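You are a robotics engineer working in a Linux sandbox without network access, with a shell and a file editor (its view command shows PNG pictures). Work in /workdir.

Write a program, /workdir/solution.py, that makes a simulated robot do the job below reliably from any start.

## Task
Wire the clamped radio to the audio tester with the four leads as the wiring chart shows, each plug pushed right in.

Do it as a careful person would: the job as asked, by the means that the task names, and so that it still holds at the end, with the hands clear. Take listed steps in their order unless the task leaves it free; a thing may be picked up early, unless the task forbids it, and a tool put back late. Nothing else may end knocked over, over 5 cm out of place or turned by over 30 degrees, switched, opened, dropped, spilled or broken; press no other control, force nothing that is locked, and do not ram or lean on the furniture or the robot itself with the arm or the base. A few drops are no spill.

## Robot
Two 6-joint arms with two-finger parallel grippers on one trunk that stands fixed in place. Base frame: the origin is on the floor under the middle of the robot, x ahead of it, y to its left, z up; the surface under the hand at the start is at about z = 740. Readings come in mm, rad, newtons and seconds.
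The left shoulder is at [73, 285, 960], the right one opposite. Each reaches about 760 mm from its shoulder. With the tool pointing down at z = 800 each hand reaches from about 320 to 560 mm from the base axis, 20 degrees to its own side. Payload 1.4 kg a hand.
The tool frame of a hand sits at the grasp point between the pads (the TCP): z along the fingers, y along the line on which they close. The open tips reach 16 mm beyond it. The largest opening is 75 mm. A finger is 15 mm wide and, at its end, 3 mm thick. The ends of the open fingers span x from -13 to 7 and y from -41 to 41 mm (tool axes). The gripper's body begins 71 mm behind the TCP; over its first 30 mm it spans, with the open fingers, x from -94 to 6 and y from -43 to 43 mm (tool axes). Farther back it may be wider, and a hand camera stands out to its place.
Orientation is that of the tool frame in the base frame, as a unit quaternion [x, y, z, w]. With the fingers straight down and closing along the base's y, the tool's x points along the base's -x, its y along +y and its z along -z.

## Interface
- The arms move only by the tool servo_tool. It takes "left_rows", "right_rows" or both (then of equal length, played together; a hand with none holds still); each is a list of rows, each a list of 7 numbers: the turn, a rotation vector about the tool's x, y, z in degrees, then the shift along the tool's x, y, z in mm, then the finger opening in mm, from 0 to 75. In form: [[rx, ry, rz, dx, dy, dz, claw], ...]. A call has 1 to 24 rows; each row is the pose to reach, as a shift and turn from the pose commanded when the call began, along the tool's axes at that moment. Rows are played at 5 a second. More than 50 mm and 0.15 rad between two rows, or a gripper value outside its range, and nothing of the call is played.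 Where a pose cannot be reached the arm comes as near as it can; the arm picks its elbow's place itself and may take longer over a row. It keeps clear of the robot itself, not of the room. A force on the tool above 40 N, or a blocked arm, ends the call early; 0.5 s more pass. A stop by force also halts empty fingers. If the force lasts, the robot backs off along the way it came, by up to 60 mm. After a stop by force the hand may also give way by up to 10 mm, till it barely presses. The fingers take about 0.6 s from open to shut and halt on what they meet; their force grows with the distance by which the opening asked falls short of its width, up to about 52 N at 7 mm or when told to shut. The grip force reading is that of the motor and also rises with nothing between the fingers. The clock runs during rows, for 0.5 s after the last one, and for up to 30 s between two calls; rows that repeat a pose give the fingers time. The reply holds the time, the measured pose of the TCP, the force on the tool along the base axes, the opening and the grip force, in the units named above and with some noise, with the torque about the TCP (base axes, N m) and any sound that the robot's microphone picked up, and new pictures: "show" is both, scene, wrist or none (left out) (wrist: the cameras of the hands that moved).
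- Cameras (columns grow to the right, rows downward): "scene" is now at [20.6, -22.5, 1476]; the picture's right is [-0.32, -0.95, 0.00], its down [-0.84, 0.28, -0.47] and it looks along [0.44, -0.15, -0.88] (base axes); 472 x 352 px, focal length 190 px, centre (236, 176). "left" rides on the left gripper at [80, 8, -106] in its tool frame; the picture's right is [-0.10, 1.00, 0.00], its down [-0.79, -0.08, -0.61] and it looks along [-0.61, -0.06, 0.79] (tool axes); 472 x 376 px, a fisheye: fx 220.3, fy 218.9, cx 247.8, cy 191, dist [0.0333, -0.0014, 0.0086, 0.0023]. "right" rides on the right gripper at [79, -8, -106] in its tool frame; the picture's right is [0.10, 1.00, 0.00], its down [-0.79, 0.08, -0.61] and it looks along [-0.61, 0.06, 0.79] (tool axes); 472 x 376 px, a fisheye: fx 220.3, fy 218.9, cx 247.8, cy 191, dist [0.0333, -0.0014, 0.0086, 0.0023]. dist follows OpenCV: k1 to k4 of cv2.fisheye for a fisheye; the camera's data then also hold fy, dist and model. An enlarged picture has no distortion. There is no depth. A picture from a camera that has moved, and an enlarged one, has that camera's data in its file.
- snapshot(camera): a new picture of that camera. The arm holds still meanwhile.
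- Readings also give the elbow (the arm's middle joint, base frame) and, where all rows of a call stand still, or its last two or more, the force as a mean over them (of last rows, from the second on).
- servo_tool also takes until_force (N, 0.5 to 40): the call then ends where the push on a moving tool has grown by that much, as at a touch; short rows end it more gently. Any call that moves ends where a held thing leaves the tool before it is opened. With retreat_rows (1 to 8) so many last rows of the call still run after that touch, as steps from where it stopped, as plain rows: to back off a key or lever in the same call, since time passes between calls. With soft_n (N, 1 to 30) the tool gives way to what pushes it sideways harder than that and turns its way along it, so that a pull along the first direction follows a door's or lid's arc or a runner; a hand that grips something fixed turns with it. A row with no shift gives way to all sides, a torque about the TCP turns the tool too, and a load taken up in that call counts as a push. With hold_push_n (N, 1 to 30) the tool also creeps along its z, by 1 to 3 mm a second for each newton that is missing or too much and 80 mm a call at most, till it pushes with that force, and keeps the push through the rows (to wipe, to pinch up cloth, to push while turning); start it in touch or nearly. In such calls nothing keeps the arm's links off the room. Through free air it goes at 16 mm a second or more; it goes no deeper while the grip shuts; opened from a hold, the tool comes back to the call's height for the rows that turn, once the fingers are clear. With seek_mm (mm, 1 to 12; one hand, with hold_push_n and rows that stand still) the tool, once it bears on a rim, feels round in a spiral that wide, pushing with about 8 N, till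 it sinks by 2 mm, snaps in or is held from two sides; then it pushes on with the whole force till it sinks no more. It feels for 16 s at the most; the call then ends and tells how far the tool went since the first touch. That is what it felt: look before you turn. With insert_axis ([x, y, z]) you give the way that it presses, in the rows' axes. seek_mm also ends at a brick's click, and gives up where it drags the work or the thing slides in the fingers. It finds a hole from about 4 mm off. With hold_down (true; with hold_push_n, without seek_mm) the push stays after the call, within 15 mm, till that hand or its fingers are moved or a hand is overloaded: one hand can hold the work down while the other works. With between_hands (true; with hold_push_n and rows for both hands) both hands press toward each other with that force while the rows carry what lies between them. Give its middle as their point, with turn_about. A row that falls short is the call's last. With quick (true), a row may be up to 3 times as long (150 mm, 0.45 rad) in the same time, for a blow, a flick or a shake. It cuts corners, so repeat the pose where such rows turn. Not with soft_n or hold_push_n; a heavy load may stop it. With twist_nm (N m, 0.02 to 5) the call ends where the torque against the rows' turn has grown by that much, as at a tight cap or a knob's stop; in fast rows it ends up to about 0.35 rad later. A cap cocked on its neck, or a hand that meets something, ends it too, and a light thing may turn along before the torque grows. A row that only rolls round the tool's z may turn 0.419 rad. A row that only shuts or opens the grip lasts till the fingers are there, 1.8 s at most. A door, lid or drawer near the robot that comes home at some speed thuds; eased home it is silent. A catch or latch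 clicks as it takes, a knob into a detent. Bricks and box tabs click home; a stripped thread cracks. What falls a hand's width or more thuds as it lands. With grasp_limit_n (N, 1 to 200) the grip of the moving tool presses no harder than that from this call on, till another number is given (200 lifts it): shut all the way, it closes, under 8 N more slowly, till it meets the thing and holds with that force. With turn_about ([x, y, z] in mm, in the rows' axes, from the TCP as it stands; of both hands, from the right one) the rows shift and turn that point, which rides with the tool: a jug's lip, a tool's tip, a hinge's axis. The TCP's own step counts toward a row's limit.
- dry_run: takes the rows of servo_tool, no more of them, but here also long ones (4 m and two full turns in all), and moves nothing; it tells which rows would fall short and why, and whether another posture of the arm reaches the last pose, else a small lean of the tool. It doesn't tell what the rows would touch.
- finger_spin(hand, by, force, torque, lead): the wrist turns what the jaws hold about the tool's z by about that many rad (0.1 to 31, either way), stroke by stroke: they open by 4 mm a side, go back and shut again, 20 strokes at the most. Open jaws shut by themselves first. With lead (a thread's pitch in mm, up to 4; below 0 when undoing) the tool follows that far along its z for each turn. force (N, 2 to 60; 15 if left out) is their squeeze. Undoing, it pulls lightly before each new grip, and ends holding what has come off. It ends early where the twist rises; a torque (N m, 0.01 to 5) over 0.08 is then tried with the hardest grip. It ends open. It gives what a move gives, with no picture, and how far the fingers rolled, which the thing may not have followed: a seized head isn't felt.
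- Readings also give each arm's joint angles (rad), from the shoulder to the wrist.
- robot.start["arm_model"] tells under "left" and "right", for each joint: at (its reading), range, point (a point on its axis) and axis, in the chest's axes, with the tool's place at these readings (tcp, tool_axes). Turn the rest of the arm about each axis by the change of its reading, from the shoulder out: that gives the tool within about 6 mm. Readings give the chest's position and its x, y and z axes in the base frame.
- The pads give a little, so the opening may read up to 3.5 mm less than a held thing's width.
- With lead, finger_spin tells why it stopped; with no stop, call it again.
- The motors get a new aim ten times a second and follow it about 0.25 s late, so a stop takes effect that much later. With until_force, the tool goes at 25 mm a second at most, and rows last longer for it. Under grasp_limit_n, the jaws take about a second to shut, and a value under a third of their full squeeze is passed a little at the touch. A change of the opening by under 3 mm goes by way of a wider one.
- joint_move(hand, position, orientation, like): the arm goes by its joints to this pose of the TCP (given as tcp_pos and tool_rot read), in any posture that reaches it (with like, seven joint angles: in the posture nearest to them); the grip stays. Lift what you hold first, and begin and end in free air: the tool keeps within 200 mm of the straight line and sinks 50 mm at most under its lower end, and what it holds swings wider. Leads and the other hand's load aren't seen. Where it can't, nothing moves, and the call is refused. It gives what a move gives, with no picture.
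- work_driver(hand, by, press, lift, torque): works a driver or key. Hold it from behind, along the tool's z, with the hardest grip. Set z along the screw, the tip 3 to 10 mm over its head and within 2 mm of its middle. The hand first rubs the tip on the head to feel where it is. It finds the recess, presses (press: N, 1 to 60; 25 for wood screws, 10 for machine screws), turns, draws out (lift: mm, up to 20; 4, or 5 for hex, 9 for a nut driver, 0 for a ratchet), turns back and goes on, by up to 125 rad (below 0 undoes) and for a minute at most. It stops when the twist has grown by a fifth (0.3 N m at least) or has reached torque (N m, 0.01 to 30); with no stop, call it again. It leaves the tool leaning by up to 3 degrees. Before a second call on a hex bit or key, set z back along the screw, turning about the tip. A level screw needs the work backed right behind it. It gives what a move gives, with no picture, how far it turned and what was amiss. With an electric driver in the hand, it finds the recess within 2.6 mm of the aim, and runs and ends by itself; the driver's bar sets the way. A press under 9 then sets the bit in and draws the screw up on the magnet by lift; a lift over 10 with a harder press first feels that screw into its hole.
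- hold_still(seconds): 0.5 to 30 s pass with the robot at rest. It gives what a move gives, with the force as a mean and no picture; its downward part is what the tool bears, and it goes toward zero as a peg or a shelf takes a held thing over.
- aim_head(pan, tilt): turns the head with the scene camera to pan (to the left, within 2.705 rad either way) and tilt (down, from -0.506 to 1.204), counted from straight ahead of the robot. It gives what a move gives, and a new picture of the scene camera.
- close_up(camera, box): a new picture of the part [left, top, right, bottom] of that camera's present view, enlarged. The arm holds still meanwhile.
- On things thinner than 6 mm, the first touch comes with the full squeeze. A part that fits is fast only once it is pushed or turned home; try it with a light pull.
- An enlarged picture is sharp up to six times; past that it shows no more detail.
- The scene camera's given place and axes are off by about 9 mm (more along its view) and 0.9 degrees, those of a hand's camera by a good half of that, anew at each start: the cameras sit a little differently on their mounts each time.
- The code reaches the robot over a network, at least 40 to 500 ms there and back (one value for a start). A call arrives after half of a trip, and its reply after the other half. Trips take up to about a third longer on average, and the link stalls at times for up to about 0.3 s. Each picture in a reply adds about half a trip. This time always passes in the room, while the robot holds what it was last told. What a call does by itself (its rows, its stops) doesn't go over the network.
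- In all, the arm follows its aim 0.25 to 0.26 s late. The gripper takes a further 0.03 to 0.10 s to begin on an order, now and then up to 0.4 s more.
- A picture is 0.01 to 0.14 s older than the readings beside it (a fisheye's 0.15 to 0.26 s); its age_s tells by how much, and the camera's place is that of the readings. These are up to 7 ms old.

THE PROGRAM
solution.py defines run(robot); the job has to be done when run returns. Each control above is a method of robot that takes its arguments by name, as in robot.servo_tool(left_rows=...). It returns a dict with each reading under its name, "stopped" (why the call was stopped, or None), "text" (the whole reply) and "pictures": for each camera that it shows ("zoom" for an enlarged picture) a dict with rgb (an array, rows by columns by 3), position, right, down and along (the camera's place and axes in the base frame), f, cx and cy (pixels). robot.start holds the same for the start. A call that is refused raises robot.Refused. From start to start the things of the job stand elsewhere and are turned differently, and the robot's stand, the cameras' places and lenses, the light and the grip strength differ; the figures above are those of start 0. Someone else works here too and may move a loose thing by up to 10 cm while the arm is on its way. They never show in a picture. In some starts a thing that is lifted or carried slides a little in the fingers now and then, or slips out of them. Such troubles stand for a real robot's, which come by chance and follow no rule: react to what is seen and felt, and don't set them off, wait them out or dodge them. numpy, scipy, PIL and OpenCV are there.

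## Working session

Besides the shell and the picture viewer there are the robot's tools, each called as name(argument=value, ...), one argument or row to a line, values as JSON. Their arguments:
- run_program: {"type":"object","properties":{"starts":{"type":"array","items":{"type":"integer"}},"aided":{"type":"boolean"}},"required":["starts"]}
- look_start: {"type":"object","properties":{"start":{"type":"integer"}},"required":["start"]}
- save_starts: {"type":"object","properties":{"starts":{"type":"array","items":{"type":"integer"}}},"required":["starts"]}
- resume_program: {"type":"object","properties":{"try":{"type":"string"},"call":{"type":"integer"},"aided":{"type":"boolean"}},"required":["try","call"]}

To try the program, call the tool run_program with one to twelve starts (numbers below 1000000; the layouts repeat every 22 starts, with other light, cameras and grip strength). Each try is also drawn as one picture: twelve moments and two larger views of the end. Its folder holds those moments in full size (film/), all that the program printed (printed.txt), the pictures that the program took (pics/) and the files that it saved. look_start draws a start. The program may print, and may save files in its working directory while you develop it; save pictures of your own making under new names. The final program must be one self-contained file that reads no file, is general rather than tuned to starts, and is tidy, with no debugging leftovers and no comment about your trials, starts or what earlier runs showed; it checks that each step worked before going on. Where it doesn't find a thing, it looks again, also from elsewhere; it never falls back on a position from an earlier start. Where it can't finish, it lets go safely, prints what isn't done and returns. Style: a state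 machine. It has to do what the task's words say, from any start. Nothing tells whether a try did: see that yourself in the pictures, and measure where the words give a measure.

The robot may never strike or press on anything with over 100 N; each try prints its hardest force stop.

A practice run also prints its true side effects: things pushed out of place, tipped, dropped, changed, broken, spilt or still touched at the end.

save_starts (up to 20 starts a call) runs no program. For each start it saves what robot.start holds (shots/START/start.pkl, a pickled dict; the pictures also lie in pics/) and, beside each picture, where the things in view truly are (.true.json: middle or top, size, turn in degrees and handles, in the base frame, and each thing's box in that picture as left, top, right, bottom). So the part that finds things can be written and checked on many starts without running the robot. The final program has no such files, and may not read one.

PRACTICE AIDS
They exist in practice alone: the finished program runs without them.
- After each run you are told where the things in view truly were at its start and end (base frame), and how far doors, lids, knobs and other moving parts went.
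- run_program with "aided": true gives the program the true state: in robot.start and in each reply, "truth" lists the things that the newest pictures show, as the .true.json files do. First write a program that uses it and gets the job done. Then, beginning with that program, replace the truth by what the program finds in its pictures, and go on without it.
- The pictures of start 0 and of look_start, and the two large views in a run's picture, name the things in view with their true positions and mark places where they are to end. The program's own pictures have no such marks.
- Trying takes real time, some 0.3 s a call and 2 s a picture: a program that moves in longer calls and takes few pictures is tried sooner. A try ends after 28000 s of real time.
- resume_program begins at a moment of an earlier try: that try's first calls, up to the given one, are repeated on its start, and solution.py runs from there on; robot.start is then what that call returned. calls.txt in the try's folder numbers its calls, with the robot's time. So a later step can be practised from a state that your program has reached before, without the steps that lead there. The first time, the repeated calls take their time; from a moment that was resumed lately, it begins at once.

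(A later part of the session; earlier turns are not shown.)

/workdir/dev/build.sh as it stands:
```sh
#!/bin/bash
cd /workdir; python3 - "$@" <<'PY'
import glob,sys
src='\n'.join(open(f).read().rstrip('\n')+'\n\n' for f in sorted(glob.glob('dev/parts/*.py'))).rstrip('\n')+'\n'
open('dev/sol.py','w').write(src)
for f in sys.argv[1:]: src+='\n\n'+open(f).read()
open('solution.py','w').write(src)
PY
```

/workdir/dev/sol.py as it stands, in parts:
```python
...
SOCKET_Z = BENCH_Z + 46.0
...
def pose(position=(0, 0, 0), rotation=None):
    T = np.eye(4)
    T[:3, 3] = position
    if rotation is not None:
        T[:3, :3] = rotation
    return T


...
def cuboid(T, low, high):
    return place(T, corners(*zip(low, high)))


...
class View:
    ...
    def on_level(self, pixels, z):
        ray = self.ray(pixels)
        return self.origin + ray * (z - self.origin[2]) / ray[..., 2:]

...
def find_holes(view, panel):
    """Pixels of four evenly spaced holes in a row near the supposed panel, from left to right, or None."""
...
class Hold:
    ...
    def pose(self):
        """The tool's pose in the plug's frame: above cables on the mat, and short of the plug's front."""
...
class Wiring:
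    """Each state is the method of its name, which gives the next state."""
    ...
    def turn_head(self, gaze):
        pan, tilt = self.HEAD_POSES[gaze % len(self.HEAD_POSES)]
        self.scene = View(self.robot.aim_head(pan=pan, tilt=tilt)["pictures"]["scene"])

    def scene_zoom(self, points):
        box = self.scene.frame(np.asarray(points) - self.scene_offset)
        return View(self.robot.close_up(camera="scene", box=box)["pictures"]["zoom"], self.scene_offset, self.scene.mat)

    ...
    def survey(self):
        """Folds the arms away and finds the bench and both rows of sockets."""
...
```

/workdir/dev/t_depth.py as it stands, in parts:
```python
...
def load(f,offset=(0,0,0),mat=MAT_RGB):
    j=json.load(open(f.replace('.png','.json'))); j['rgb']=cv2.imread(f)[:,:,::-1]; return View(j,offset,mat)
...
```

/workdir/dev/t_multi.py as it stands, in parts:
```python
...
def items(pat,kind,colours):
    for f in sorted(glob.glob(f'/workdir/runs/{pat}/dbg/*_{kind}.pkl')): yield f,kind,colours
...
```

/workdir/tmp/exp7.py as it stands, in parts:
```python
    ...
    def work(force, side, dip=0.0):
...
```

```bash
cd /workdir; cat > dev/exp_head.py <<'E'
def run(robot):
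    W = Wiring(robot); W.survey()
    for away in (1, 2, 3):
        W.turn_head(away); W.turn_head(0)
        for name, P in W.work.panels.items():
            view = W.scene_zoom(cuboid(P.pose, (-30, -135, -45), (20, 135, 35)))
            row = view.on_level(find_holes(view, P.pose), SOCKET_Z)
            print(away, name, (row.mean(0) - P.pose[:3, 3]).round(2))
E
bash dev/build.sh dev/exp_head.py
```

```text
(no output)
```

run_program(
  starts=[386,387],
  aided=true,
)

```text
start 386: the program ran to its end; ended at 14 s after 18 calls; force stops 0; side effects: none; picture: runs/054_start386/film.png
truly, at the start (base frame, mm): black lead middle [402.0, 15.0, 742.0]; black plug middle [546.0, 121.0, 747.0], turned -63.0 degrees; black plug middle [572.0, 67.0, 747.0], turned -63.0 degrees; red lead middle [369.0, -277.0, 743.0]; red plug middle [308.0, -30.0, 747.0], turned 14.0 degrees; red plug middle [430.0, -524.0, 747.0], turned -166.0 degrees; yellow lead middle [483.0, -291.0, 744.0]; yellow plug middle [472.0, -75.0, 747.0], turned 1.0 degrees; yellow plug middle [482.0, -507.0, 747.0], turned 180.0 degrees; white lead middle [475.0, -372.0, 743.0]; white plug middle [434.0, -205.0, 747.0], turned 13.0 degrees; white plug middle [518.0, -538.0, 747.0], turned -163.0 degrees; top tool cabinet drawer middle [607.0, 600.0, 872.0], slid to 0.0 (shut 0.0, open 375.0); second tool cabinet drawer middle [607.0, 600.0, 779.0], slid to 0.0 (shut 0.0, open 375.0)
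truly, at the end (base frame, mm): black lead middle [402.0, 15.0, 742.0]; black plug middle [546.0, 121.0, 747.0], turned -63.0 degrees; black plug middle [572.0, 67.0, 747.0], turned -63.0 degrees; red lead middle [369.0, -277.0, 743.0]; red plug middle [308.0, -30.0, 747.0], turned 14.0 degrees; red plug middle [430.0, -524.0, 747.0], turned -166.0 degrees; yellow lead middle [483.0, -291.0, 744.0]; yellow plug middle [472.0, -75.0, 747.0], turned 1.0 degrees; yellow plug middle [482.0, -507.0, 747.0], turned 180.0 degrees; white lead middle [475.0, -372.0, 743.0]; white plug middle [434.0, -205.0, 747.0], turned 13.0 degrees; white plug middle [518.0, -538.0, 747.0], turned -163.0 degrees
truly, parts that move: top tool cabinet drawer slides from 0 (shut) to 375 (open) mm: 0 at the start, 0 to 0 on the way, 0 at the end; second tool cabinet drawer slides from 0 (shut) to 375 (open) mm: 0 at the start, 0 to 0 on the way, 0 at the end
1 radio [-0.1   0.05  0.  ]
1 tester [-0.14  0.13  0.  ]
2 radio [-0.09  0.08  0.  ]
2 tester [-0.12  0.12  0.  ]
3 radio [-0.01  0.04  0.  ]
3 tester [-0.03  0.16  0.  ]

start 387: the program ran to its end; ended at 16 s after 18 calls; force stops 0; side effects: none; picture: runs/054_start387/film.png
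truly, at the start (base frame, mm): black lead middle [449.0, 306.0, 742.0]; black plug middle [626.0, 284.0, 747.0], turned -107.0 degrees; red lead middle [314.0, -44.0, 743.0]; red plug middle [318.0, 211.0, 747.0], turned -1.0 degrees; red plug middle [309.0, -299.0, 747.0], turned 179.0 degrees; yellow lead middle [433.0, -128.0, 743.0]; yellow plug middle [385.0, 83.0, 747.0], turned 13.0 degrees; yellow plug middle [481.0, -340.0, 747.0], turned -167.0 degrees; white lead middle [455.0, -53.0, 743.0]; white plug middle [465.0, 119.0, 747.0], turned -3.0 degrees; white plug middle [445.0, -225.0, 748.0], turned 176.0 degrees
truly, at the end (base frame, mm): black lead middle [449.0, 306.0, 742.0]; black plug middle [626.0, 284.0, 747.0], turned -107.0 degrees; black plug middle [608.0, 227.0, 747.0], turned -107.0 degrees; red lead middle [314.0, -44.0, 743.0]; red plug middle [318.0, 211.0, 747.0], turned -1.0 degrees; red plug middle [309.0, -299.0, 747.0], turned 179.0 degrees; yellow lead middle [433.0, -128.0, 743.0]; yellow plug middle [385.0, 83.0, 747.0], turned 13.0 degrees; yellow plug middle [481.0, -340.0, 747.0], turned -167.0 degrees; white lead middle [455.0, -53.0, 743.0]; white plug middle [465.0, 119.0, 747.0], turned -3.0 degrees; white plug middle [445.0, -225.0, 748.0], turned 176.0 degrees
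1 radio [-0.1  -0.07  0.  ]
1 tester [-0.13  0.02  0.  ]
2 radio [-0.04 -0.07  0.  ]
2 tester [-0.09  0.    0.  ]
3 radio [-0.1  -0.01  0.  ]
3 tester [-0.15  0.07  0.  ]
```

```bash
cd /workdir; bash dev/build.sh; cmp solution.py dev/sol.py && md5sum solution.py; rm -rf dev/parts_052b; cp -r dev/parts dev/parts_055; df -h /workdir | tail -1
```

```text
f43742fcc776ab1868d6bb07834ae70f  solution.py
/dev/vda        252G   24G   58G  29% /
```

run_program(
  starts=[1012,1013,1014,1015,1016,1017,1018,1019,1020,1021,1022,1023],
)

```text
start 1012: the program ran to its end; ended at 481 s after 316 calls; force stops 0; side effects: none; picture: runs/055_start1012/film.png
truly, at the start (base frame, mm): black lead middle [378.0, 121.0, 742.0]; black plug middle [531.0, 155.0, 747.0], turned -63.0 degrees; black plug middle [558.0, 101.0, 747.0], turned -63.0 degrees; red lead middle [271.0, -294.0, 743.0]; red plug middle [245.0, -41.0, 747.0], turned 6.0 degrees; red plug middle [296.0, -548.0, 747.0], turned -175.0 degrees; yellow lead middle [312.0, -227.0, 743.0]; yellow plug middle [330.0, -17.0, 747.0], turned -20.0 degrees; yellow plug middle [317.0, -441.0, 747.0], turned 178.0 degrees; white lead middle [298.0, -240.0, 745.0]; white plug middle [364.0, -83.0, 747.0], turned -12.0 degrees; white plug middle [256.0, -405.0, 747.0], turned 179.0 degrees
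truly, at the end (base frame, mm): black lead middle [329.0, -203.0, 764.0]; black plug middle [447.0, -39.0, 786.0], turned -90.0 degrees; black plug middle [447.0, -373.0, 786.0], turned -90.0 degrees; red lead middle [330.0, -151.0, 763.0]; red plug middle [437.0, 3.0, 786.0], turned -69.0 degrees; red plug middle [436.0, -289.0, 785.0], turned -90.0 degrees; yellow lead middle [337.0, -218.0, 759.0]; yellow plug middle [439.0, -123.0, 786.0], turned -90.0 degrees; yellow plug middle [439.0, -331.0, 786.0], turned -90.0 degrees; white lead middle [355.0, -160.0, 766.0]; white plug middle [439.0, -81.0, 786.0], turned -90.0 degrees; white plug middle [439.0, -247.0, 786.0], turned -90.0 degrees

start 1013: the program ran to its end; ended at 527 s after 356 calls; force stops 0; side effects: none; picture: runs/055_start1013/film.png
truly, at the start (base frame, mm): black lead middle [288.0, 316.0, 736.0]; black plug middle [457.0, 263.0, 747.0], turned -117.0 degrees; black plug middle [430.0, 210.0, 747.0], turned -117.0 degrees; red lead middle [314.0, -145.0, 743.0]; red plug middle [280.0, 108.0, 747.0], turned 8.0 degrees; red plug middle [348.0, -397.0, 747.0], turned -172.0 degrees; yellow lead middle [342.0, -91.0, 743.0]; yellow plug middle [327.0, 125.0, 747.0], turned 2.0 degrees; yellow plug middle [349.0, -307.0, 747.0], turned 176.0 degrees; white lead middle [405.0, -38.0, 743.0]; white plug middle [402.0, 134.0, 747.0], turned 1.0 degrees; white plug middle [407.0, -210.0, 747.0], turned -179.0 degrees
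truly, at the end (base frame, mm): black lead middle [336.0, -105.0, 768.0]; black plug middle [447.0, 61.0, 786.0], turned -90.0 degrees; black plug middle [447.0, -273.0, 786.0], turned -90.0 degrees; red lead middle [331.0, -55.0, 759.0]; red plug middle [437.0, 103.0, 786.0], turned -90.0 degrees; red plug middle [437.0, -189.0, 785.0], turned -90.0 degrees; yellow lead middle [336.0, -117.0, 759.0]; yellow plug middle [439.0, -23.0, 786.0], turned -90.0 degrees; yellow plug middle [439.0, -231.0, 786.0], turned -90.0 degrees; white lead middle [356.0, -60.0, 763.0]; white plug middle [439.0, 19.0, 785.0], turned -90.0 degrees; white plug middle [439.0, -147.0, 786.0], turned -90.0 degrees

start 1014: the program ran to its end; ended at 515 s after 353 calls; force stops 0; side effects: none; picture: runs/055_start1014/film.png
truly, at the start (base frame, mm): black lead middle [365.0, 266.0, 737.0]; black plug middle [538.0, 225.0, 747.0], turned -114.0 degrees; black plug middle [514.0, 170.0, 747.0], turned -113.0 degrees; red lead middle [284.0, -184.0, 743.0]; red plug middle [264.0, 69.0, 747.0], turned 4.0 degrees; red plug middle [303.0, -438.0, 747.0], turned -176.0 degrees; yellow lead middle [379.0, -231.0, 743.0]; yellow plug middle [336.0, -18.0, 747.0], turned 11.0 degrees; yellow plug middle [417.0, -444.0, 747.0], turned -176.0 degrees; white lead middle [398.0, -205.0, 744.0]; white plug middle [411.0, -33.0, 747.0], turned 0.0 degrees; white plug middle [361.0, -372.0, 747.0], turned 164.0 degrees
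truly, at the end (base frame, mm): black lead middle [330.0, -156.0, 766.0]; black plug middle [447.0, 11.0, 786.0], turned -90.0 degrees; black plug middle [447.0, -323.0, 786.0], turned -90.0 degrees; red lead middle [324.0, -92.0, 758.0]; red plug middle [437.0, 53.0, 785.0], turned -90.0 degrees; red plug middle [437.0, -239.0, 786.0], turned -90.0 degrees; yellow lead middle [337.0, -173.0, 760.0]; yellow plug middle [439.0, -73.0, 786.0], turned -90.0 degrees; yellow plug middle [439.0, -281.0, 786.0], turned -90.0 degrees; white lead middle [354.0, -112.0, 767.0]; white plug middle [439.0, -31.0, 786.0], turned -90.0 degrees; white plug middle [439.0, -197.0, 786.0], turned -90.0 degrees
GRASP: the fingers do not get down to the plug

start 1015: the program ran to its end; ended at 1167 s after 784 calls; force stops 3, the hardest at 44 N; side effects: none; picture: runs/055_start1015/film.png
truly, at the start (base frame, mm): black lead middle [527.0, 297.0, 740.0]; black plug middle [695.0, 237.0, 747.0], turned -119.0 degrees; black plug middle [666.0, 185.0, 747.0], turned -119.0 degrees; red lead middle [414.0, -85.0, 743.0]; red plug middle [397.0, 166.0, 747.0], turned 2.0 degrees; red plug middle [419.0, -335.0, 747.0], turned 176.0 degrees; yellow lead middle [412.0, -199.0, 744.0]; yellow plug middle [432.0, 15.0, 747.0], turned 2.0 degrees; yellow plug middle [395.0, -415.0, 747.0], turned 175.0 degrees; white lead middle [376.0, -115.0, 743.0]; white plug middle [379.0, 57.0, 747.0], turned -1.0 degrees; white plug middle [373.0, -287.0, 747.0], turned 179.0 degrees; top tool cabinet drawer middle [557.0, 750.0, 872.0], slid to 0.0 (shut 0.0, open 375.0)
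truly, at the end (base frame, mm): black lead middle [335.0, -97.0, 768.0]; black plug middle [447.0, -273.0, 786.0], turned -46.0 degrees; black plug middle [447.0, 61.0, 786.0], turned -90.0 degrees; red lead middle [332.0, -43.0, 764.0]; red plug middle [437.0, 103.0, 786.0], turned 83.0 degrees; red plug middle [436.0, -189.0, 785.0], turned -90.0 degrees; yellow lead middle [350.0, -118.0, 761.0]; yellow plug middle [439.0, -23.0, 786.0], turned -90.0 degrees; yellow plug middle [439.0, -231.0, 785.0], turned -90.0 degrees; white lead middle [357.0, -71.0, 762.0]; white plug middle [439.0, 19.0, 786.0], turned -90.0 degrees; white plug middle [439.0, -147.0, 786.0], turned -90.0 degrees
truly, parts that move: top tool cabinet drawer slides from 0 (shut) to 375 (open) mm: 0 at the start, 0 to 0 on the way, 0 at the end
TUG: no cable is between the fingers
GRASP: the fingers did not shut on the plug alone
RELAY: stopped in row 12 (left hand): the force on the tool passed its limit at 43 N (the readings are from after the stop); the commanded pose is now the measured one
RELAY: stopped in row 7 (left hand): the force on the tool passed its limit at 44 N (the readings are from after the stop); the commanded pose is now the measured one
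RELAY: stopped in row 11 (left hand): the force on the tool passed its limit at 44 N (the readings are from after the stop); the commanded pose is now the measured one
GRASP: the fingers did not shut on the plug alone
APPROACH: the plug is not seen from close by
TUG: no cable is between the fingers
BACK_OFF: the plug is stuck half way
RECOVER: the plug is stuck half way

start 1016: the program ran to its end; ended at 790 s after 528 calls; force stops 0; side effects: none; picture: runs/055_start1016/film.png
truly, at the start (base frame, mm): black lead middle [526.0, 100.0, 742.0]; black plug middle [706.0, 94.0, 747.0], turned -55.0 degrees; red lead middle [302.0, -268.0, 743.0]; red plug middle [292.0, -14.0, 747.0], turned 3.0 degrees; red plug middle [314.0, -523.0, 747.0], turned -177.0 degrees; yellow lead middle [327.0, -158.0, 743.0]; yellow plug middle [333.0, 59.0, 747.0], turned -2.0 degrees; yellow plug middle [321.0, -375.0, 747.0], turned 177.0 degrees; white lead middle [413.0, -260.0, 743.0]; white plug middle [420.0, -88.0, 747.0], turned -2.0 degrees; white plug middle [406.0, -432.0, 747.0], turned 178.0 degrees
truly, at the end (base frame, mm): black lead middle [332.0, -207.0, 781.0]; black plug middle [447.0, -39.0, 786.0], turned -90.0 degrees; black plug middle [447.0, -373.0, 786.0], turned -83.0 degrees; red lead middle [337.0, -162.0, 759.0]; red plug middle [436.0, 2.0, 786.0], turned -87.0 degrees; red plug middle [436.0, -289.0, 785.0], turned -90.0 degrees; yellow lead middle [335.0, -220.0, 760.0]; yellow plug middle [439.0, -123.0, 786.0], turned -90.0 degrees; yellow plug middle [439.0, -331.0, 786.0], turned -90.0 degrees; white lead middle [355.0, -161.0, 764.0]; white plug middle [439.0, -81.0, 786.0], turned -90.0 degrees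; white plug middle [439.0, -247.0, 786.0], turned -91.0 degrees
TUG: no cable is between the fingers
TUG: no cable is between the fingers
BACK_OFF: the plug does not go in

start 1017: the program ran to its end; ended at 506 s after 323 calls; force stops 0; side effects: none; picture: runs/055_start1017/film.png
truly, at the start (base frame, mm): black lead middle [353.0, 54.0, 742.0]; black plug middle [524.0, 105.0, 747.0], turned -83.0 degrees; black plug middle [531.0, 45.0, 747.0], turned -83.0 degrees; red lead middle [380.0, -304.0, 743.0]; red plug middle [354.0, -51.0, 747.0], turned 6.0 degrees; red plug middle [409.0, -557.0, 747.0], turned -174.0 degrees; yellow lead middle [448.0, -211.0, 743.0]; yellow plug middle [432.0, 6.0, 747.0], turned 4.0 degrees; yellow plug middle [467.0, -427.0, 747.0], turned -173.0 degrees; white lead middle [410.0, -255.0, 743.0]; white plug middle [403.0, -84.0, 747.0], turned 0.0 degrees; white plug middle [441.0, -424.0, 747.0], turned -164.0 degrees; top tool cabinet drawer middle [607.0, 600.0, 872.0], slid to 0.0 (shut 0.0, open 375.0); second tool cabinet drawer middle [607.0, 600.0, 779.0], slid to 0.0 (shut 0.0, open 375.0)
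truly, at the end (base frame, mm): black lead middle [370.0, -254.0, 760.0]; black plug middle [497.0, -423.0, 786.0], turned -90.0 degrees; black plug middle [497.0, -89.0, 786.0], turned -90.0 degrees; red lead middle [399.0, -216.0, 760.0]; red plug middle [486.0, -47.0, 787.0], turned -90.0 degrees; red plug middle [486.0, -339.0, 785.0], turned -90.0 degrees; yellow lead middle [386.0, -267.0, 761.0]; yellow plug middle [489.0, -173.0, 786.0], turned -90.0 degrees; yellow plug middle [489.0, -381.0, 786.0], turned -90.0 degrees; white lead middle [402.0, -211.0, 776.0]; white plug middle [489.0, -131.0, 785.0], turned -90.0 degrees; white plug middle [489.0, -297.0, 786.0], turned -90.0 degrees
truly, parts that move: top tool cabinet drawer slides from 0 (shut) to 375 (open) mm: 0 at the start, 0 to 0 on the way, 0 at the end; second tool cabinet drawer slides from 0 (shut) to 375 (open) mm: 0 at the start, 0 to 0 on the way, 0 at the end

start 1018: the program ran to its end; ended at 659 s after 388 calls; force stops 0; side effects: none; picture: runs/055_start1018/film.png
truly, at the start (base frame, mm): black lead middle [397.0, 163.0, 742.0]; black plug middle [549.0, 191.0, 747.0], turned -63.0 degrees; black plug middle [576.0, 138.0, 747.0], turned -63.0 degrees; red lead middle [431.0, -196.0, 743.0]; red plug middle [419.0, 59.0, 747.0], turned 3.0 degrees; red plug middle [444.0, -450.0, 747.0], turned -177.0 degrees; yellow lead middle [361.0, -264.0, 743.0]; yellow plug middle [321.0, -51.0, 747.0], turned 11.0 degrees; yellow plug middle [401.0, -478.0, 747.0], turned -169.0 degrees; white lead middle [350.0, -109.0, 743.0]; white plug middle [315.0, 60.0, 747.0], turned 12.0 degrees; white plug middle [385.0, -277.0, 747.0], turned -168.0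 degrees; top tool cabinet drawer middle [557.0, 700.0, 872.0], slid to 0.0 (shut 0.0, open 375.0); second tool cabinet drawer middle [557.0, 700.0, 779.0], slid to 0.0 (shut 0.0, open 375.0)
truly, at the end (base frame, mm): black lead middle [354.0, -181.0, 768.0]; black plug middle [447.0, 11.0, 786.0], turned -90.0 degrees; black plug middle [447.0, -323.0, 786.0], turned -90.0 degrees; red lead middle [325.0, -90.0, 755.0]; red plug middle [437.0, 53.0, 786.0], turned -90.0 degrees; red plug middle [436.0, -239.0, 785.0], turned -90.0 degrees; yellow lead middle [346.0, -194.0, 757.0]; yellow plug middle [439.0, -73.0, 786.0], turned -90.0 degrees; yellow plug middle [439.0, -281.0, 786.0], turned -90.0 degrees; white lead middle [356.0, -110.0, 764.0]; white plug middle [439.0, -31.0, 786.0], turned -90.0 degrees; white plug middle [439.0, -197.0, 786.0], turned -90.0 degrees
truly, parts that move: top tool cabinet drawer slides from 0 (shut) to 375 (open) mm: 0 at the start, 0 to 0 on the way, 0 at the end; second tool cabinet drawer slides from 0 (shut) to 375 (open) mm: 0 at the start, 0 to 0 on the way, 0 at the end

start 1019: the program ran to its end; ended at 590 s after 373 calls; force stops 0; side effects: none; picture: runs/055_start1019/film.png
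truly, at the start (base frame, mm): black lead middle [397.0, 47.0, 742.0]; black plug middle [556.0, 127.0, 747.0], turned -73.0 degrees; black plug middle [574.0, 70.0, 747.0], turned -73.0 degrees; red lead middle [318.0, -306.0, 743.0]; red plug middle [339.0, -52.0, 747.0], turned -4.0 degrees; red plug middle [303.0, -561.0, 747.0], turned -178.0 degrees; yellow lead middle [459.0, -256.0, 743.0]; yellow plug middle [458.0, -39.0, 747.0], turned 0.0 degrees; yellow plug middle [460.0, -473.0, 747.0], turned -180.0 degrees; white lead middle [364.0, -300.0, 743.0]; white plug middle [406.0, -134.0, 747.0], turned -14.0 degrees; white plug middle [321.0, -467.0, 747.0], turned 166.0 degrees; top tool cabinet drawer middle [607.0, 600.0, 872.0], slid to 0.0 (shut 0.0, open 375.0); second tool cabinet drawer middle [607.0, 600.0, 779.0], slid to 0.0 (shut 0.0, open 375.0)
truly, at the end (base frame, mm): black lead middle [376.0, -256.0, 763.0]; black plug middle [497.0, -89.0, 786.0], turned -90.0 degrees; black plug middle [497.0, -423.0, 786.0], turned -90.0 degrees; red lead middle [374.0, -190.0, 758.0]; red plug middle [487.0, -47.0, 786.0], turned -90.0 degrees; red plug middle [487.0, -339.0, 786.0], turned -90.0 degrees; yellow lead middle [386.0, -274.0, 759.0]; yellow plug middle [489.0, -173.0, 786.0], turned -90.0 degrees; yellow plug middle [489.0, -381.0, 786.0], turned -90.0 degrees; white lead middle [404.0, -211.0, 769.0]; white plug middle [489.0, -131.0, 786.0], turned -90.0 degrees; white plug middle [489.0, -297.0, 786.0], turned -90.0 degrees
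truly, parts that move: top tool cabinet drawer slides from 0 (shut) to 375 (open) mm: 0 at the start, 0 to 0 on the way, 0 at the end; second tool cabinet drawer slides from 0 (shut) to 375 (open) mm: 0 at the start, 0 to 0 on the way, 0 at the end

start 1020: the program ran to its end; ended at 520 s after 379 calls; force stops 0; side effects: none; picture: runs/055_start1020/film.png
truly, at the start (base frame, mm): black lead middle [300.0, 129.0, 742.0]; black plug middle [454.0, 163.0, 747.0], turned -63.0 degrees; black plug middle [481.0, 109.0, 747.0], turned -63.0 degrees; red lead middle [261.0, -234.0, 743.0]; red plug middle [294.0, 19.0, 747.0], turned -7.0 degrees; red plug middle [228.0, -486.0, 747.0], turned 173.0 degrees; yellow lead middle [362.0, -144.0, 743.0]; yellow plug middle [388.0, 71.0, 747.0], turned -7.0 degrees; yellow plug middle [335.0, -359.0, 747.0], turned 173.0 degrees; white lead middle [410.0, -213.0, 743.0]; white plug middle [399.0, -41.0, 747.0], turned 4.0 degrees; white plug middle [422.0, -385.0, 747.0], turned -176.0 degrees
truly, at the end (base frame, mm): black lead middle [331.0, -204.0, 767.0]; black plug middle [447.0, -39.0, 786.0], turned -90.0 degrees; black plug middle [447.0, -373.0, 786.0], turned -90.0 degrees; red lead middle [324.0, -141.0, 758.0]; red plug middle [436.0, 3.0, 786.0], turned -90.0 degrees; red plug middle [436.0, -289.0, 785.0], turned -90.0 degrees; yellow lead middle [336.0, -220.0, 759.0]; yellow plug middle [439.0, -123.0, 786.0], turned -90.0 degrees; yellow plug middle [439.0, -331.0, 785.0], turned -90.0 degrees; white lead middle [356.0, -162.0, 763.0]; white plug middle [439.0, -81.0, 786.0], turned -90.0 degrees; white plug middle [439.0, -247.0, 786.0], turned -90.0 degrees
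GRASP: the fingers do not get down to the plug

start 1021: the program ran to its end; ended at 479 s after 346 calls; force stops 0; side effects: none; picture: runs/055_start1021/film.png
truly, at the start (base frame, mm): black lead middle [338.0, 168.0, 742.0]; black plug middle [489.0, 263.0, 747.0], turned -68.0 degrees; black plug middle [512.0, 207.0, 747.0], turned -68.0 degrees; red lead middle [273.0, -181.0, 743.0]; red plug middle [291.0, 73.0, 747.0], turned -4.0 degrees; red plug middle [256.0, -435.0, 747.0], turned 176.0 degrees; yellow lead middle [361.0, -219.0, 743.0]; yellow plug middle [350.0, -3.0, 747.0], turned 3.0 degrees; yellow plug middle [371.0, -436.0, 747.0], turned -177.0 degrees; white lead middle [412.0, -75.0, 743.0]; white plug middle [426.0, 96.0, 747.0], turned -5.0 degrees; white plug middle [397.0, -246.0, 747.0], turned 175.0 degrees; wiring chart middle [727.0, -194.0, 913.0], turned -91.0 degrees
truly, at the end (base frame, mm): black lead middle [330.0, -108.0, 766.0]; black plug middle [447.0, 61.0, 786.0], turned -90.0 degrees; black plug middle [447.0, -273.0, 786.0], turned -90.0 degrees; red lead middle [324.0, -40.0, 759.0]; red plug middle [436.0, 103.0, 787.0], turned -90.0 degrees; red plug middle [437.0, -189.0, 786.0], turned -90.0 degrees; yellow lead middle [341.0, -139.0, 760.0]; yellow plug middle [438.0, -22.0, 786.0], turned -92.0 degrees; yellow plug middle [439.0, -231.0, 786.0], turned -89.0 degrees; white lead middle [404.0, -59.0, 784.0]; white plug middle [439.0, 18.0, 786.0], turned -88.0 degrees; white plug middle [439.0, -147.0, 786.0], turned -90.0 degrees

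start 1022: the program ran to its end; ended at 661 s after 384 calls; force stops 0; side effects: none; picture: runs/055_start1022/film.png
truly, at the start (base frame, mm): black lead middle [503.0, 85.0, 742.0]; black plug middle [681.0, 92.0, 747.0], turned -98.0 degrees; black plug middle [673.0, 33.0, 747.0], turned -97.0 degrees; red lead middle [316.0, -256.0, 743.0]; red plug middle [296.0, -2.0, 747.0], turned 4.0 degrees; red plug middle [335.0, -510.0, 747.0], turned -176.0 degrees; yellow lead middle [453.0, -193.0, 743.0]; yellow plug middle [445.0, 24.0, 747.0], turned 2.0 degrees; yellow plug middle [461.0, -410.0, 747.0], turned -179.0 degrees; white lead middle [471.0, -370.0, 743.0]; white plug middle [475.0, -198.0, 747.0], turned -2.0 degrees; white plug middle [461.0, -541.0, 747.0], turned 175.0 degrees; top tool cabinet drawer middle [607.0, 600.0, 872.0], slid to 0.0 (shut 0.0, open 375.0); second tool cabinet drawer middle [607.0, 600.0, 779.0], slid to 0.0 (shut 0.0, open 375.0)
truly, at the end (base frame, mm): black lead middle [372.0, -253.0, 758.0]; black plug middle [497.0, -423.0, 786.0], turned -90.0 degrees; black plug middle [497.0, -89.0, 786.0], turned -90.0 degrees; red lead middle [374.0, -190.0, 757.0]; red plug middle [486.0, -47.0, 785.0], turned -90.0 degrees; red plug middle [486.0, -339.0, 785.0], turned -90.0 degrees; yellow lead middle [400.0, -265.0, 759.0]; yellow plug middle [489.0, -173.0, 786.0], turned -90.0 degrees; yellow plug middle [489.0, -381.0, 786.0], turned -90.0 degrees; white lead middle [406.0, -215.0, 762.0]; white plug middle [489.0, -131.0, 786.0], turned -90.0 degrees; white plug middle [489.0, -297.0, 785.0], turned -90.0 degrees
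truly, parts that move: top tool cabinet drawer slides from 0 (shut) to 375 (open) mm: 0 at the start, 0 to 0 on the way, 0 at the end; second tool cabinet drawer slides from 0 (shut) to 375 (open) mm: 0 at the start, 0 to 0 on the way, 0 at the end

start 1023: the program ran to its end; ended at 702 s after 407 calls; force stops 0; side effects: none; picture: runs/055_start1023/film.png
truly, at the start (base frame, mm): black lead middle [562.0, 55.0, 742.0]; black plug middle [732.0, 41.0, 747.0], turned -93.0 degrees; red lead middle [355.0, -281.0, 743.0]; red plug middle [309.0, -30.0, 747.0], turned 10.0 degrees; red plug middle [400.0, -532.0, 747.0], turned -170.0 degrees; yellow lead middle [454.0, -290.0, 743.0]; yellow plug middle [464.0, -74.0, 747.0], turned -3.0 degrees; yellow plug middle [444.0, -507.0, 747.0], turned 177.0 degrees; white lead middle [418.0, -264.0, 743.0]; white plug middle [425.0, -92.0, 747.0], turned -2.0 degrees; white plug middle [411.0, -436.0, 747.0], turned 178.0 degrees; top tool cabinet drawer middle [607.0, 600.0, 872.0], slid to 0.0 (shut 0.0, open 375.0); second tool cabinet drawer middle [607.0, 600.0, 779.0], slid to 0.0 (shut 0.0, open 375.0)
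truly, at the end (base frame, mm): black lead middle [383.0, -250.0, 764.0]; black plug middle [497.0, -89.0, 786.0], turned -90.0 degrees; black plug middle [497.0, -423.0, 786.0], turned -90.0 degrees; red lead middle [379.0, -200.0, 756.0]; red plug middle [486.0, -47.0, 785.0], turned -90.0 degrees; red plug middle [486.0, -339.0, 785.0], turned -90.0 degrees; yellow lead middle [387.0, -279.0, 759.0]; yellow plug middle [489.0, -173.0, 786.0], turned -90.0 degrees; yellow plug middle [489.0, -381.0, 786.0], turned -90.0 degrees; white lead middle [405.0, -211.0, 766.0]; white plug middle [489.0, -131.0, 786.0], turned -90.0 degrees; white plug middle [489.0, -297.0, 786.0], turned -89.0 degrees
truly, parts that move: top tool cabinet drawer slides from 0 (shut) to 375 (open) mm: 0 at the start, 0 to 0 on the way, 0 at the end; second tool cabinet drawer slides from 0 (shut) to 375 (open) mm: 0 at the start, 0 to 0 on the way, 0 at the end
TUG: no cable is between the fingers
```

```bash
cd /workdir; python3 - <<'E'
import glob,json,os,numpy as np
fs=sorted(glob.glob('runs/055_start1015/pics/*.json'),key=lambda f:int(os.path.basename(f).split('_')[0]))
out=[]
for f in fs:
    j=json.load(open(f)); p=j['position']
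    out.append(os.path.basename(f)[:3]+('H' if p[2]>1350 else '(%d,%d)'%(p[0],p[1])))
print(' '.join(out))
E
```

```text
000(200,441) 000H 000(212,-170) 003H 004H 005H 006H 009(216,-108) 012(246,34) 014(243,-212) 016(233,-215) 019H 020H 021H 022H 023H 027(393,-245) 039H 040H 041H 045(216,106) 050(374,45) 052(376,29) 054(376,29) 057(375,30) 059(375,29) 065(252,125) 068(263,123) 070(288,109) 073(287,109) 075(287,109) 078(287,109) 080(290,110) 082(290,110) 084(291,112) 087(305,111) 089(310,111) 092(310,111) 094(311,111) 102H 103H 104H 108(338,-191) 110(351,-191) 112(352,-189) 118(254,-196) 120(263,-191) 123(285,-190) 125(285,-197) 127(299,-197) 130(304,-195) 132(304,-196) 139H 140H 141H 145(349,-95) 147(352,-96) 149(352,-97) 155(260,21) 157(253,24) 159(271,24) 161(279,18) 164(280,17) 166(276,14) 168(276,14) 170(278,16) 172(291,14) 175(299,16) 177(298,16) 184H 185H 186H 189(285,-144) 192(284,-145) 194(284,-148) 196(285,-148) 201(256,-22) 203(250,-18) 206(270,-19) 208(276,-26) 210(285,-29) 213(254,-21) 215(251,-17) 218(268,-19) 220(275,-27) 222(276,-26) 224(287,-27) 226(296,-26) 228(296,-26) 235H 236H 237H 241(297,-117) 243(306,-116) 245(306,-117) 250(249,-152) 252(258,-149) 255(278,-148) 257(283,-154) 259(283,-154) 261(296,-154) 263(304,-153) 265(304,-152) 272H 273H 274H 277(323,-211) 280(335,-215) 282(332,-214) 287(251,-235) 289(255,-235) 291(279,-236) 293(279,-239) 295(283,-241) 298(293,-238) 300(302,-238) 302(302,-239) 308H 309H 310H 314(476,293) 322H 323H 324H 328(451,308) 337H 338H 339H 343(475,295) 345(475,295) 347(475,295) 356H 357H 358H 362(444,297) 371H 372H 373H 377(365,316) 379(376,305) 381(372,302) 383(372,302) 385(372,302) 387(372,302) 392(245,82) 394(243,81) 396(263,62) 398(268,66) 401(268,66) 403(268,66) 405(268,66) 407(289,68) 409(298,68) 411(307,66) 413(307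,66) 420H 421H 422H 425(321,359) 427(321,359) 429(321,359) 431(320,359) 433(317,364) 435(319,364) 442H 443H 444H 447(312,366) 449(312,366) 451(312,366) 453(312,366) 455(321,362) 457(323,362) 459(323,362) 461(323,362) 464(323,362) 476H 477H 478H 482(270,360) 484(270,360) 486(270,360) 488(270,360) 497H 498H 499H 503(231,270) 505(230,249) 507(232,250) 519H 520H 521H 525(238,338) 527(238,338) 529(240,312) 531(240,312) 533(240,312) 535(239,312) 537(233,312) 539(233,312) 541(233,312) 543(233,312) 545(233,314) 547(233,314) 549(233,314) 551(233,314) 567H 568H 569H 572(269,380) 582H 583H 584H 585H 586H 587H 588H 591(236,236) 600H 601H 602H 605(228,270) 608(233,256) 610(233,260) 616H 617H 618H 621(236,295) 625H 626H 627H 630(246,341) 632(246,341) 641H 642H 643H 646(227,377) 648(226,377) 650(226,377) 652(226,377) 661H 662H 663H 667(238,65) 669(238,87) 671(242,87) 673(242,86) 675(243,85) 680(246,-275) 682(249,-276) 684(277,-282) 686(281,-285) 688(283,-285) 690(301,-285) 692(304,-285) 694(296,-284) 696(299,-284) 711H 712H 713H 714H 715H 716H 717H 718H 719H 720H 721H 724(226,8) 726(221,-13) 728(221,-12) 730(222,-11) 735(258,121) 737(264,120) 739(264,120) 741(286,107) 743(293,111) 745(295,113) 747(305,113) 749(311,111) 751(311,110) 753(311,110) 755(311,110) 757(311,110) 764H 765H 766H 769(247,-198) 771(261,-198) 773(256,-203) 775(256,-200) 777(256,-201) 782(248,-276) 784(244,-278) 786(244,-278) 788(271,-282) 790(273,-283) 792(275,-285) 794(277,-284) 796(275,-283) 798(295,-283) 800(303,-284) 802(311,-283) 804(311,-283) 807(311,-283) 809(311,-282) 813(298,-282) 815(294,-281) 817(293,-283) 819(289,-283) 822(289,-283) 824(291,-284) 826(291,-282) 832H 833H 834H 835H 836H 837H 838H 839H 840H
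```

View /workdir/runs/055_start1015/film.png

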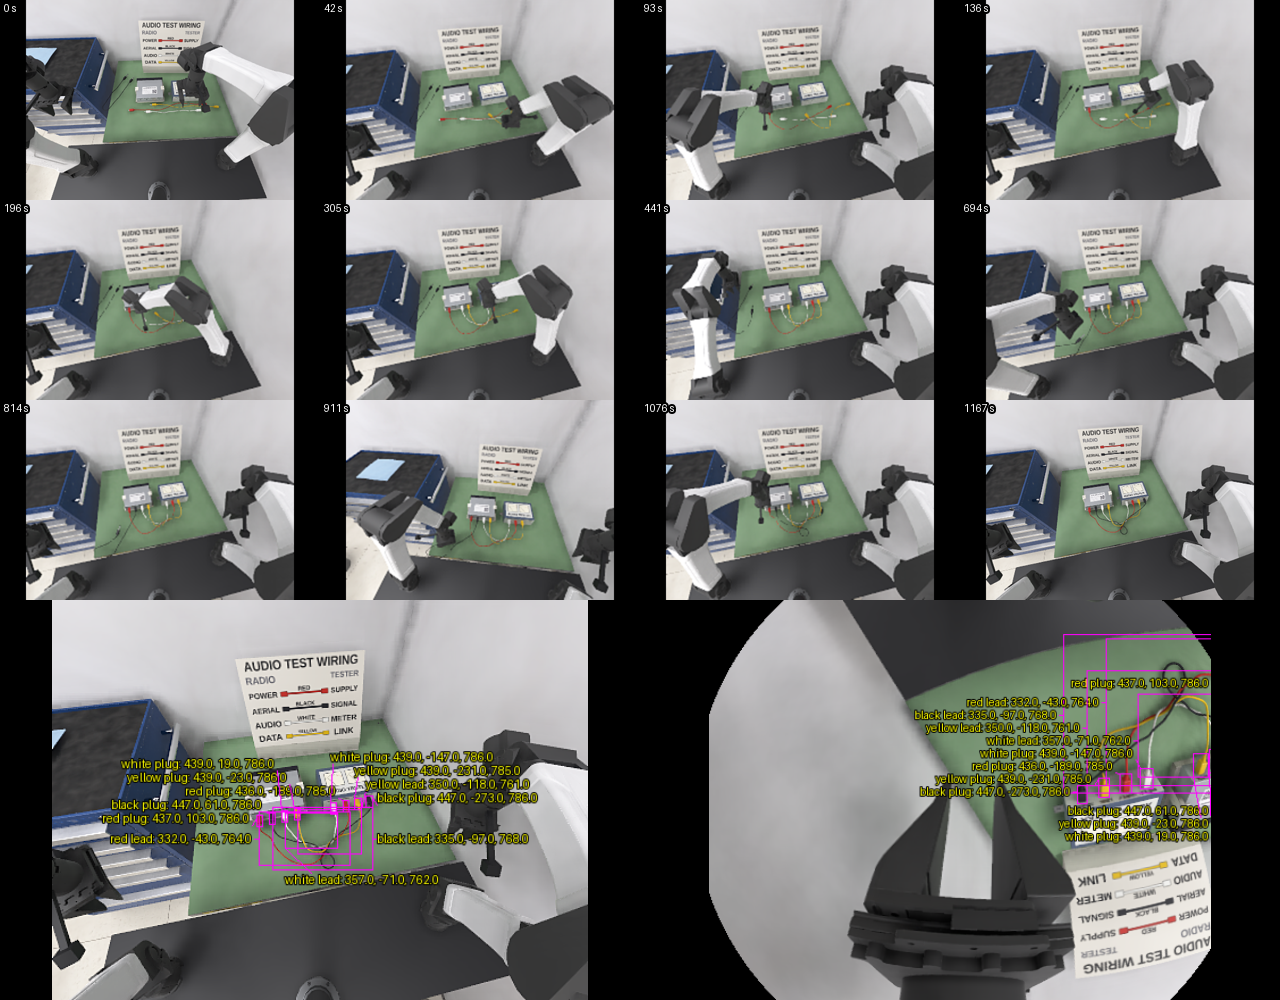

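```bash
cd /workdir && md5sum solution.py && wc -l solution.py && ls runs | tail -15 && cat dev/picz.py
```

```text
f43742fcc776ab1868d6bb07834ae70f  solution.py
2059 solution.py
053_start385
054_start386
054_start387
055_start1012
055_start1013
055_start1014
055_start1015
055_start1016
055_start1017
055_start1018
055_start1019
055_start1020
055_start1021
055_start1022
055_start1023
import sys,glob,cv2,numpy as np
run='/workdir/runs/'+sys.argv[1]; cols=int(sys.argv[2]); k=float(sys.argv[3]); ns=[]
for a in sys.argv[4:]:
    if '-' in a: lo,hi=map(int,a.split('-')); ns+=range(lo,hi+1)
    else: ns.append(int(a))
ims=[]
for n in ns:
    for f in glob.glob(f'{run}/pics/{n:03d}_*.png'):
        i=cv2.resize(cv2.imread(f),None,fx=k,fy=k,interpolation=cv2.INTER_AREA); cv2.putText(i,str(n),(2,12),0,0.45,(0,255,255),1); ims.append(i)
rows=[ims[i:i+cols] for i in range(0,len(ims),cols)]
W=max(sum(i.shape[1] for i in r) for r in rows); out=[]
for r in rows:
    h=max(i.shape[0] for i in r); o=np.zeros((h,W,3),np.uint8); x=0
    for i in r: o[:i.shape[0],x:x+i.shape[1]]=i; x+=i.shape[1]
    out.append(o)
out=np.vstack(out); cv2.imwrite('/workdir/tmp/a.png',out); print(out.shape)
```

```bash
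cd /workdir && d=$(ls -d */055_start1015 2>/dev/null | head -1); echo $d; cat $d/printed.txt | head -120
```

```text
runs/055_start1015
TUG: no cable is between the fingers
GRASP: the fingers did not shut on the plug alone
RELAY: stopped in row 12 (left hand): the force on the tool passed its limit at 43 N (the readings are from after the stop); the commanded pose is now the measured one
RELAY: stopped in row 7 (left hand): the force on the tool passed its limit at 44 N (the readings are from after the stop); the commanded pose is now the measured one
RELAY: stopped in row 11 (left hand): the force on the tool passed its limit at 44 N (the readings are from after the stop); the commanded pose is now the measured one
GRASP: the fingers did not shut on the plug alone
APPROACH: the plug is not seen from close by
TUG: no cable is between the fingers
BACK_OFF: the plug is stuck half way
RECOVER: the plug is stuck half way
```

```bash
cd /workdir && python3 dev/picz.py 055_start1015 3 1.0 420 442 476 497 519 567 582 585 588; grep -n -i "stop" runs/055_start1015/calls.txt | head; sed -n 1,5p runs/055_start1015/calls.txt
```

```text
(1056, 1416, 3)
1 2.0 s servo_tool
2 3.7 s servo_tool
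3 4.9 s aim_head
4 5.0 s close_up
5 5.2 s close_up
```

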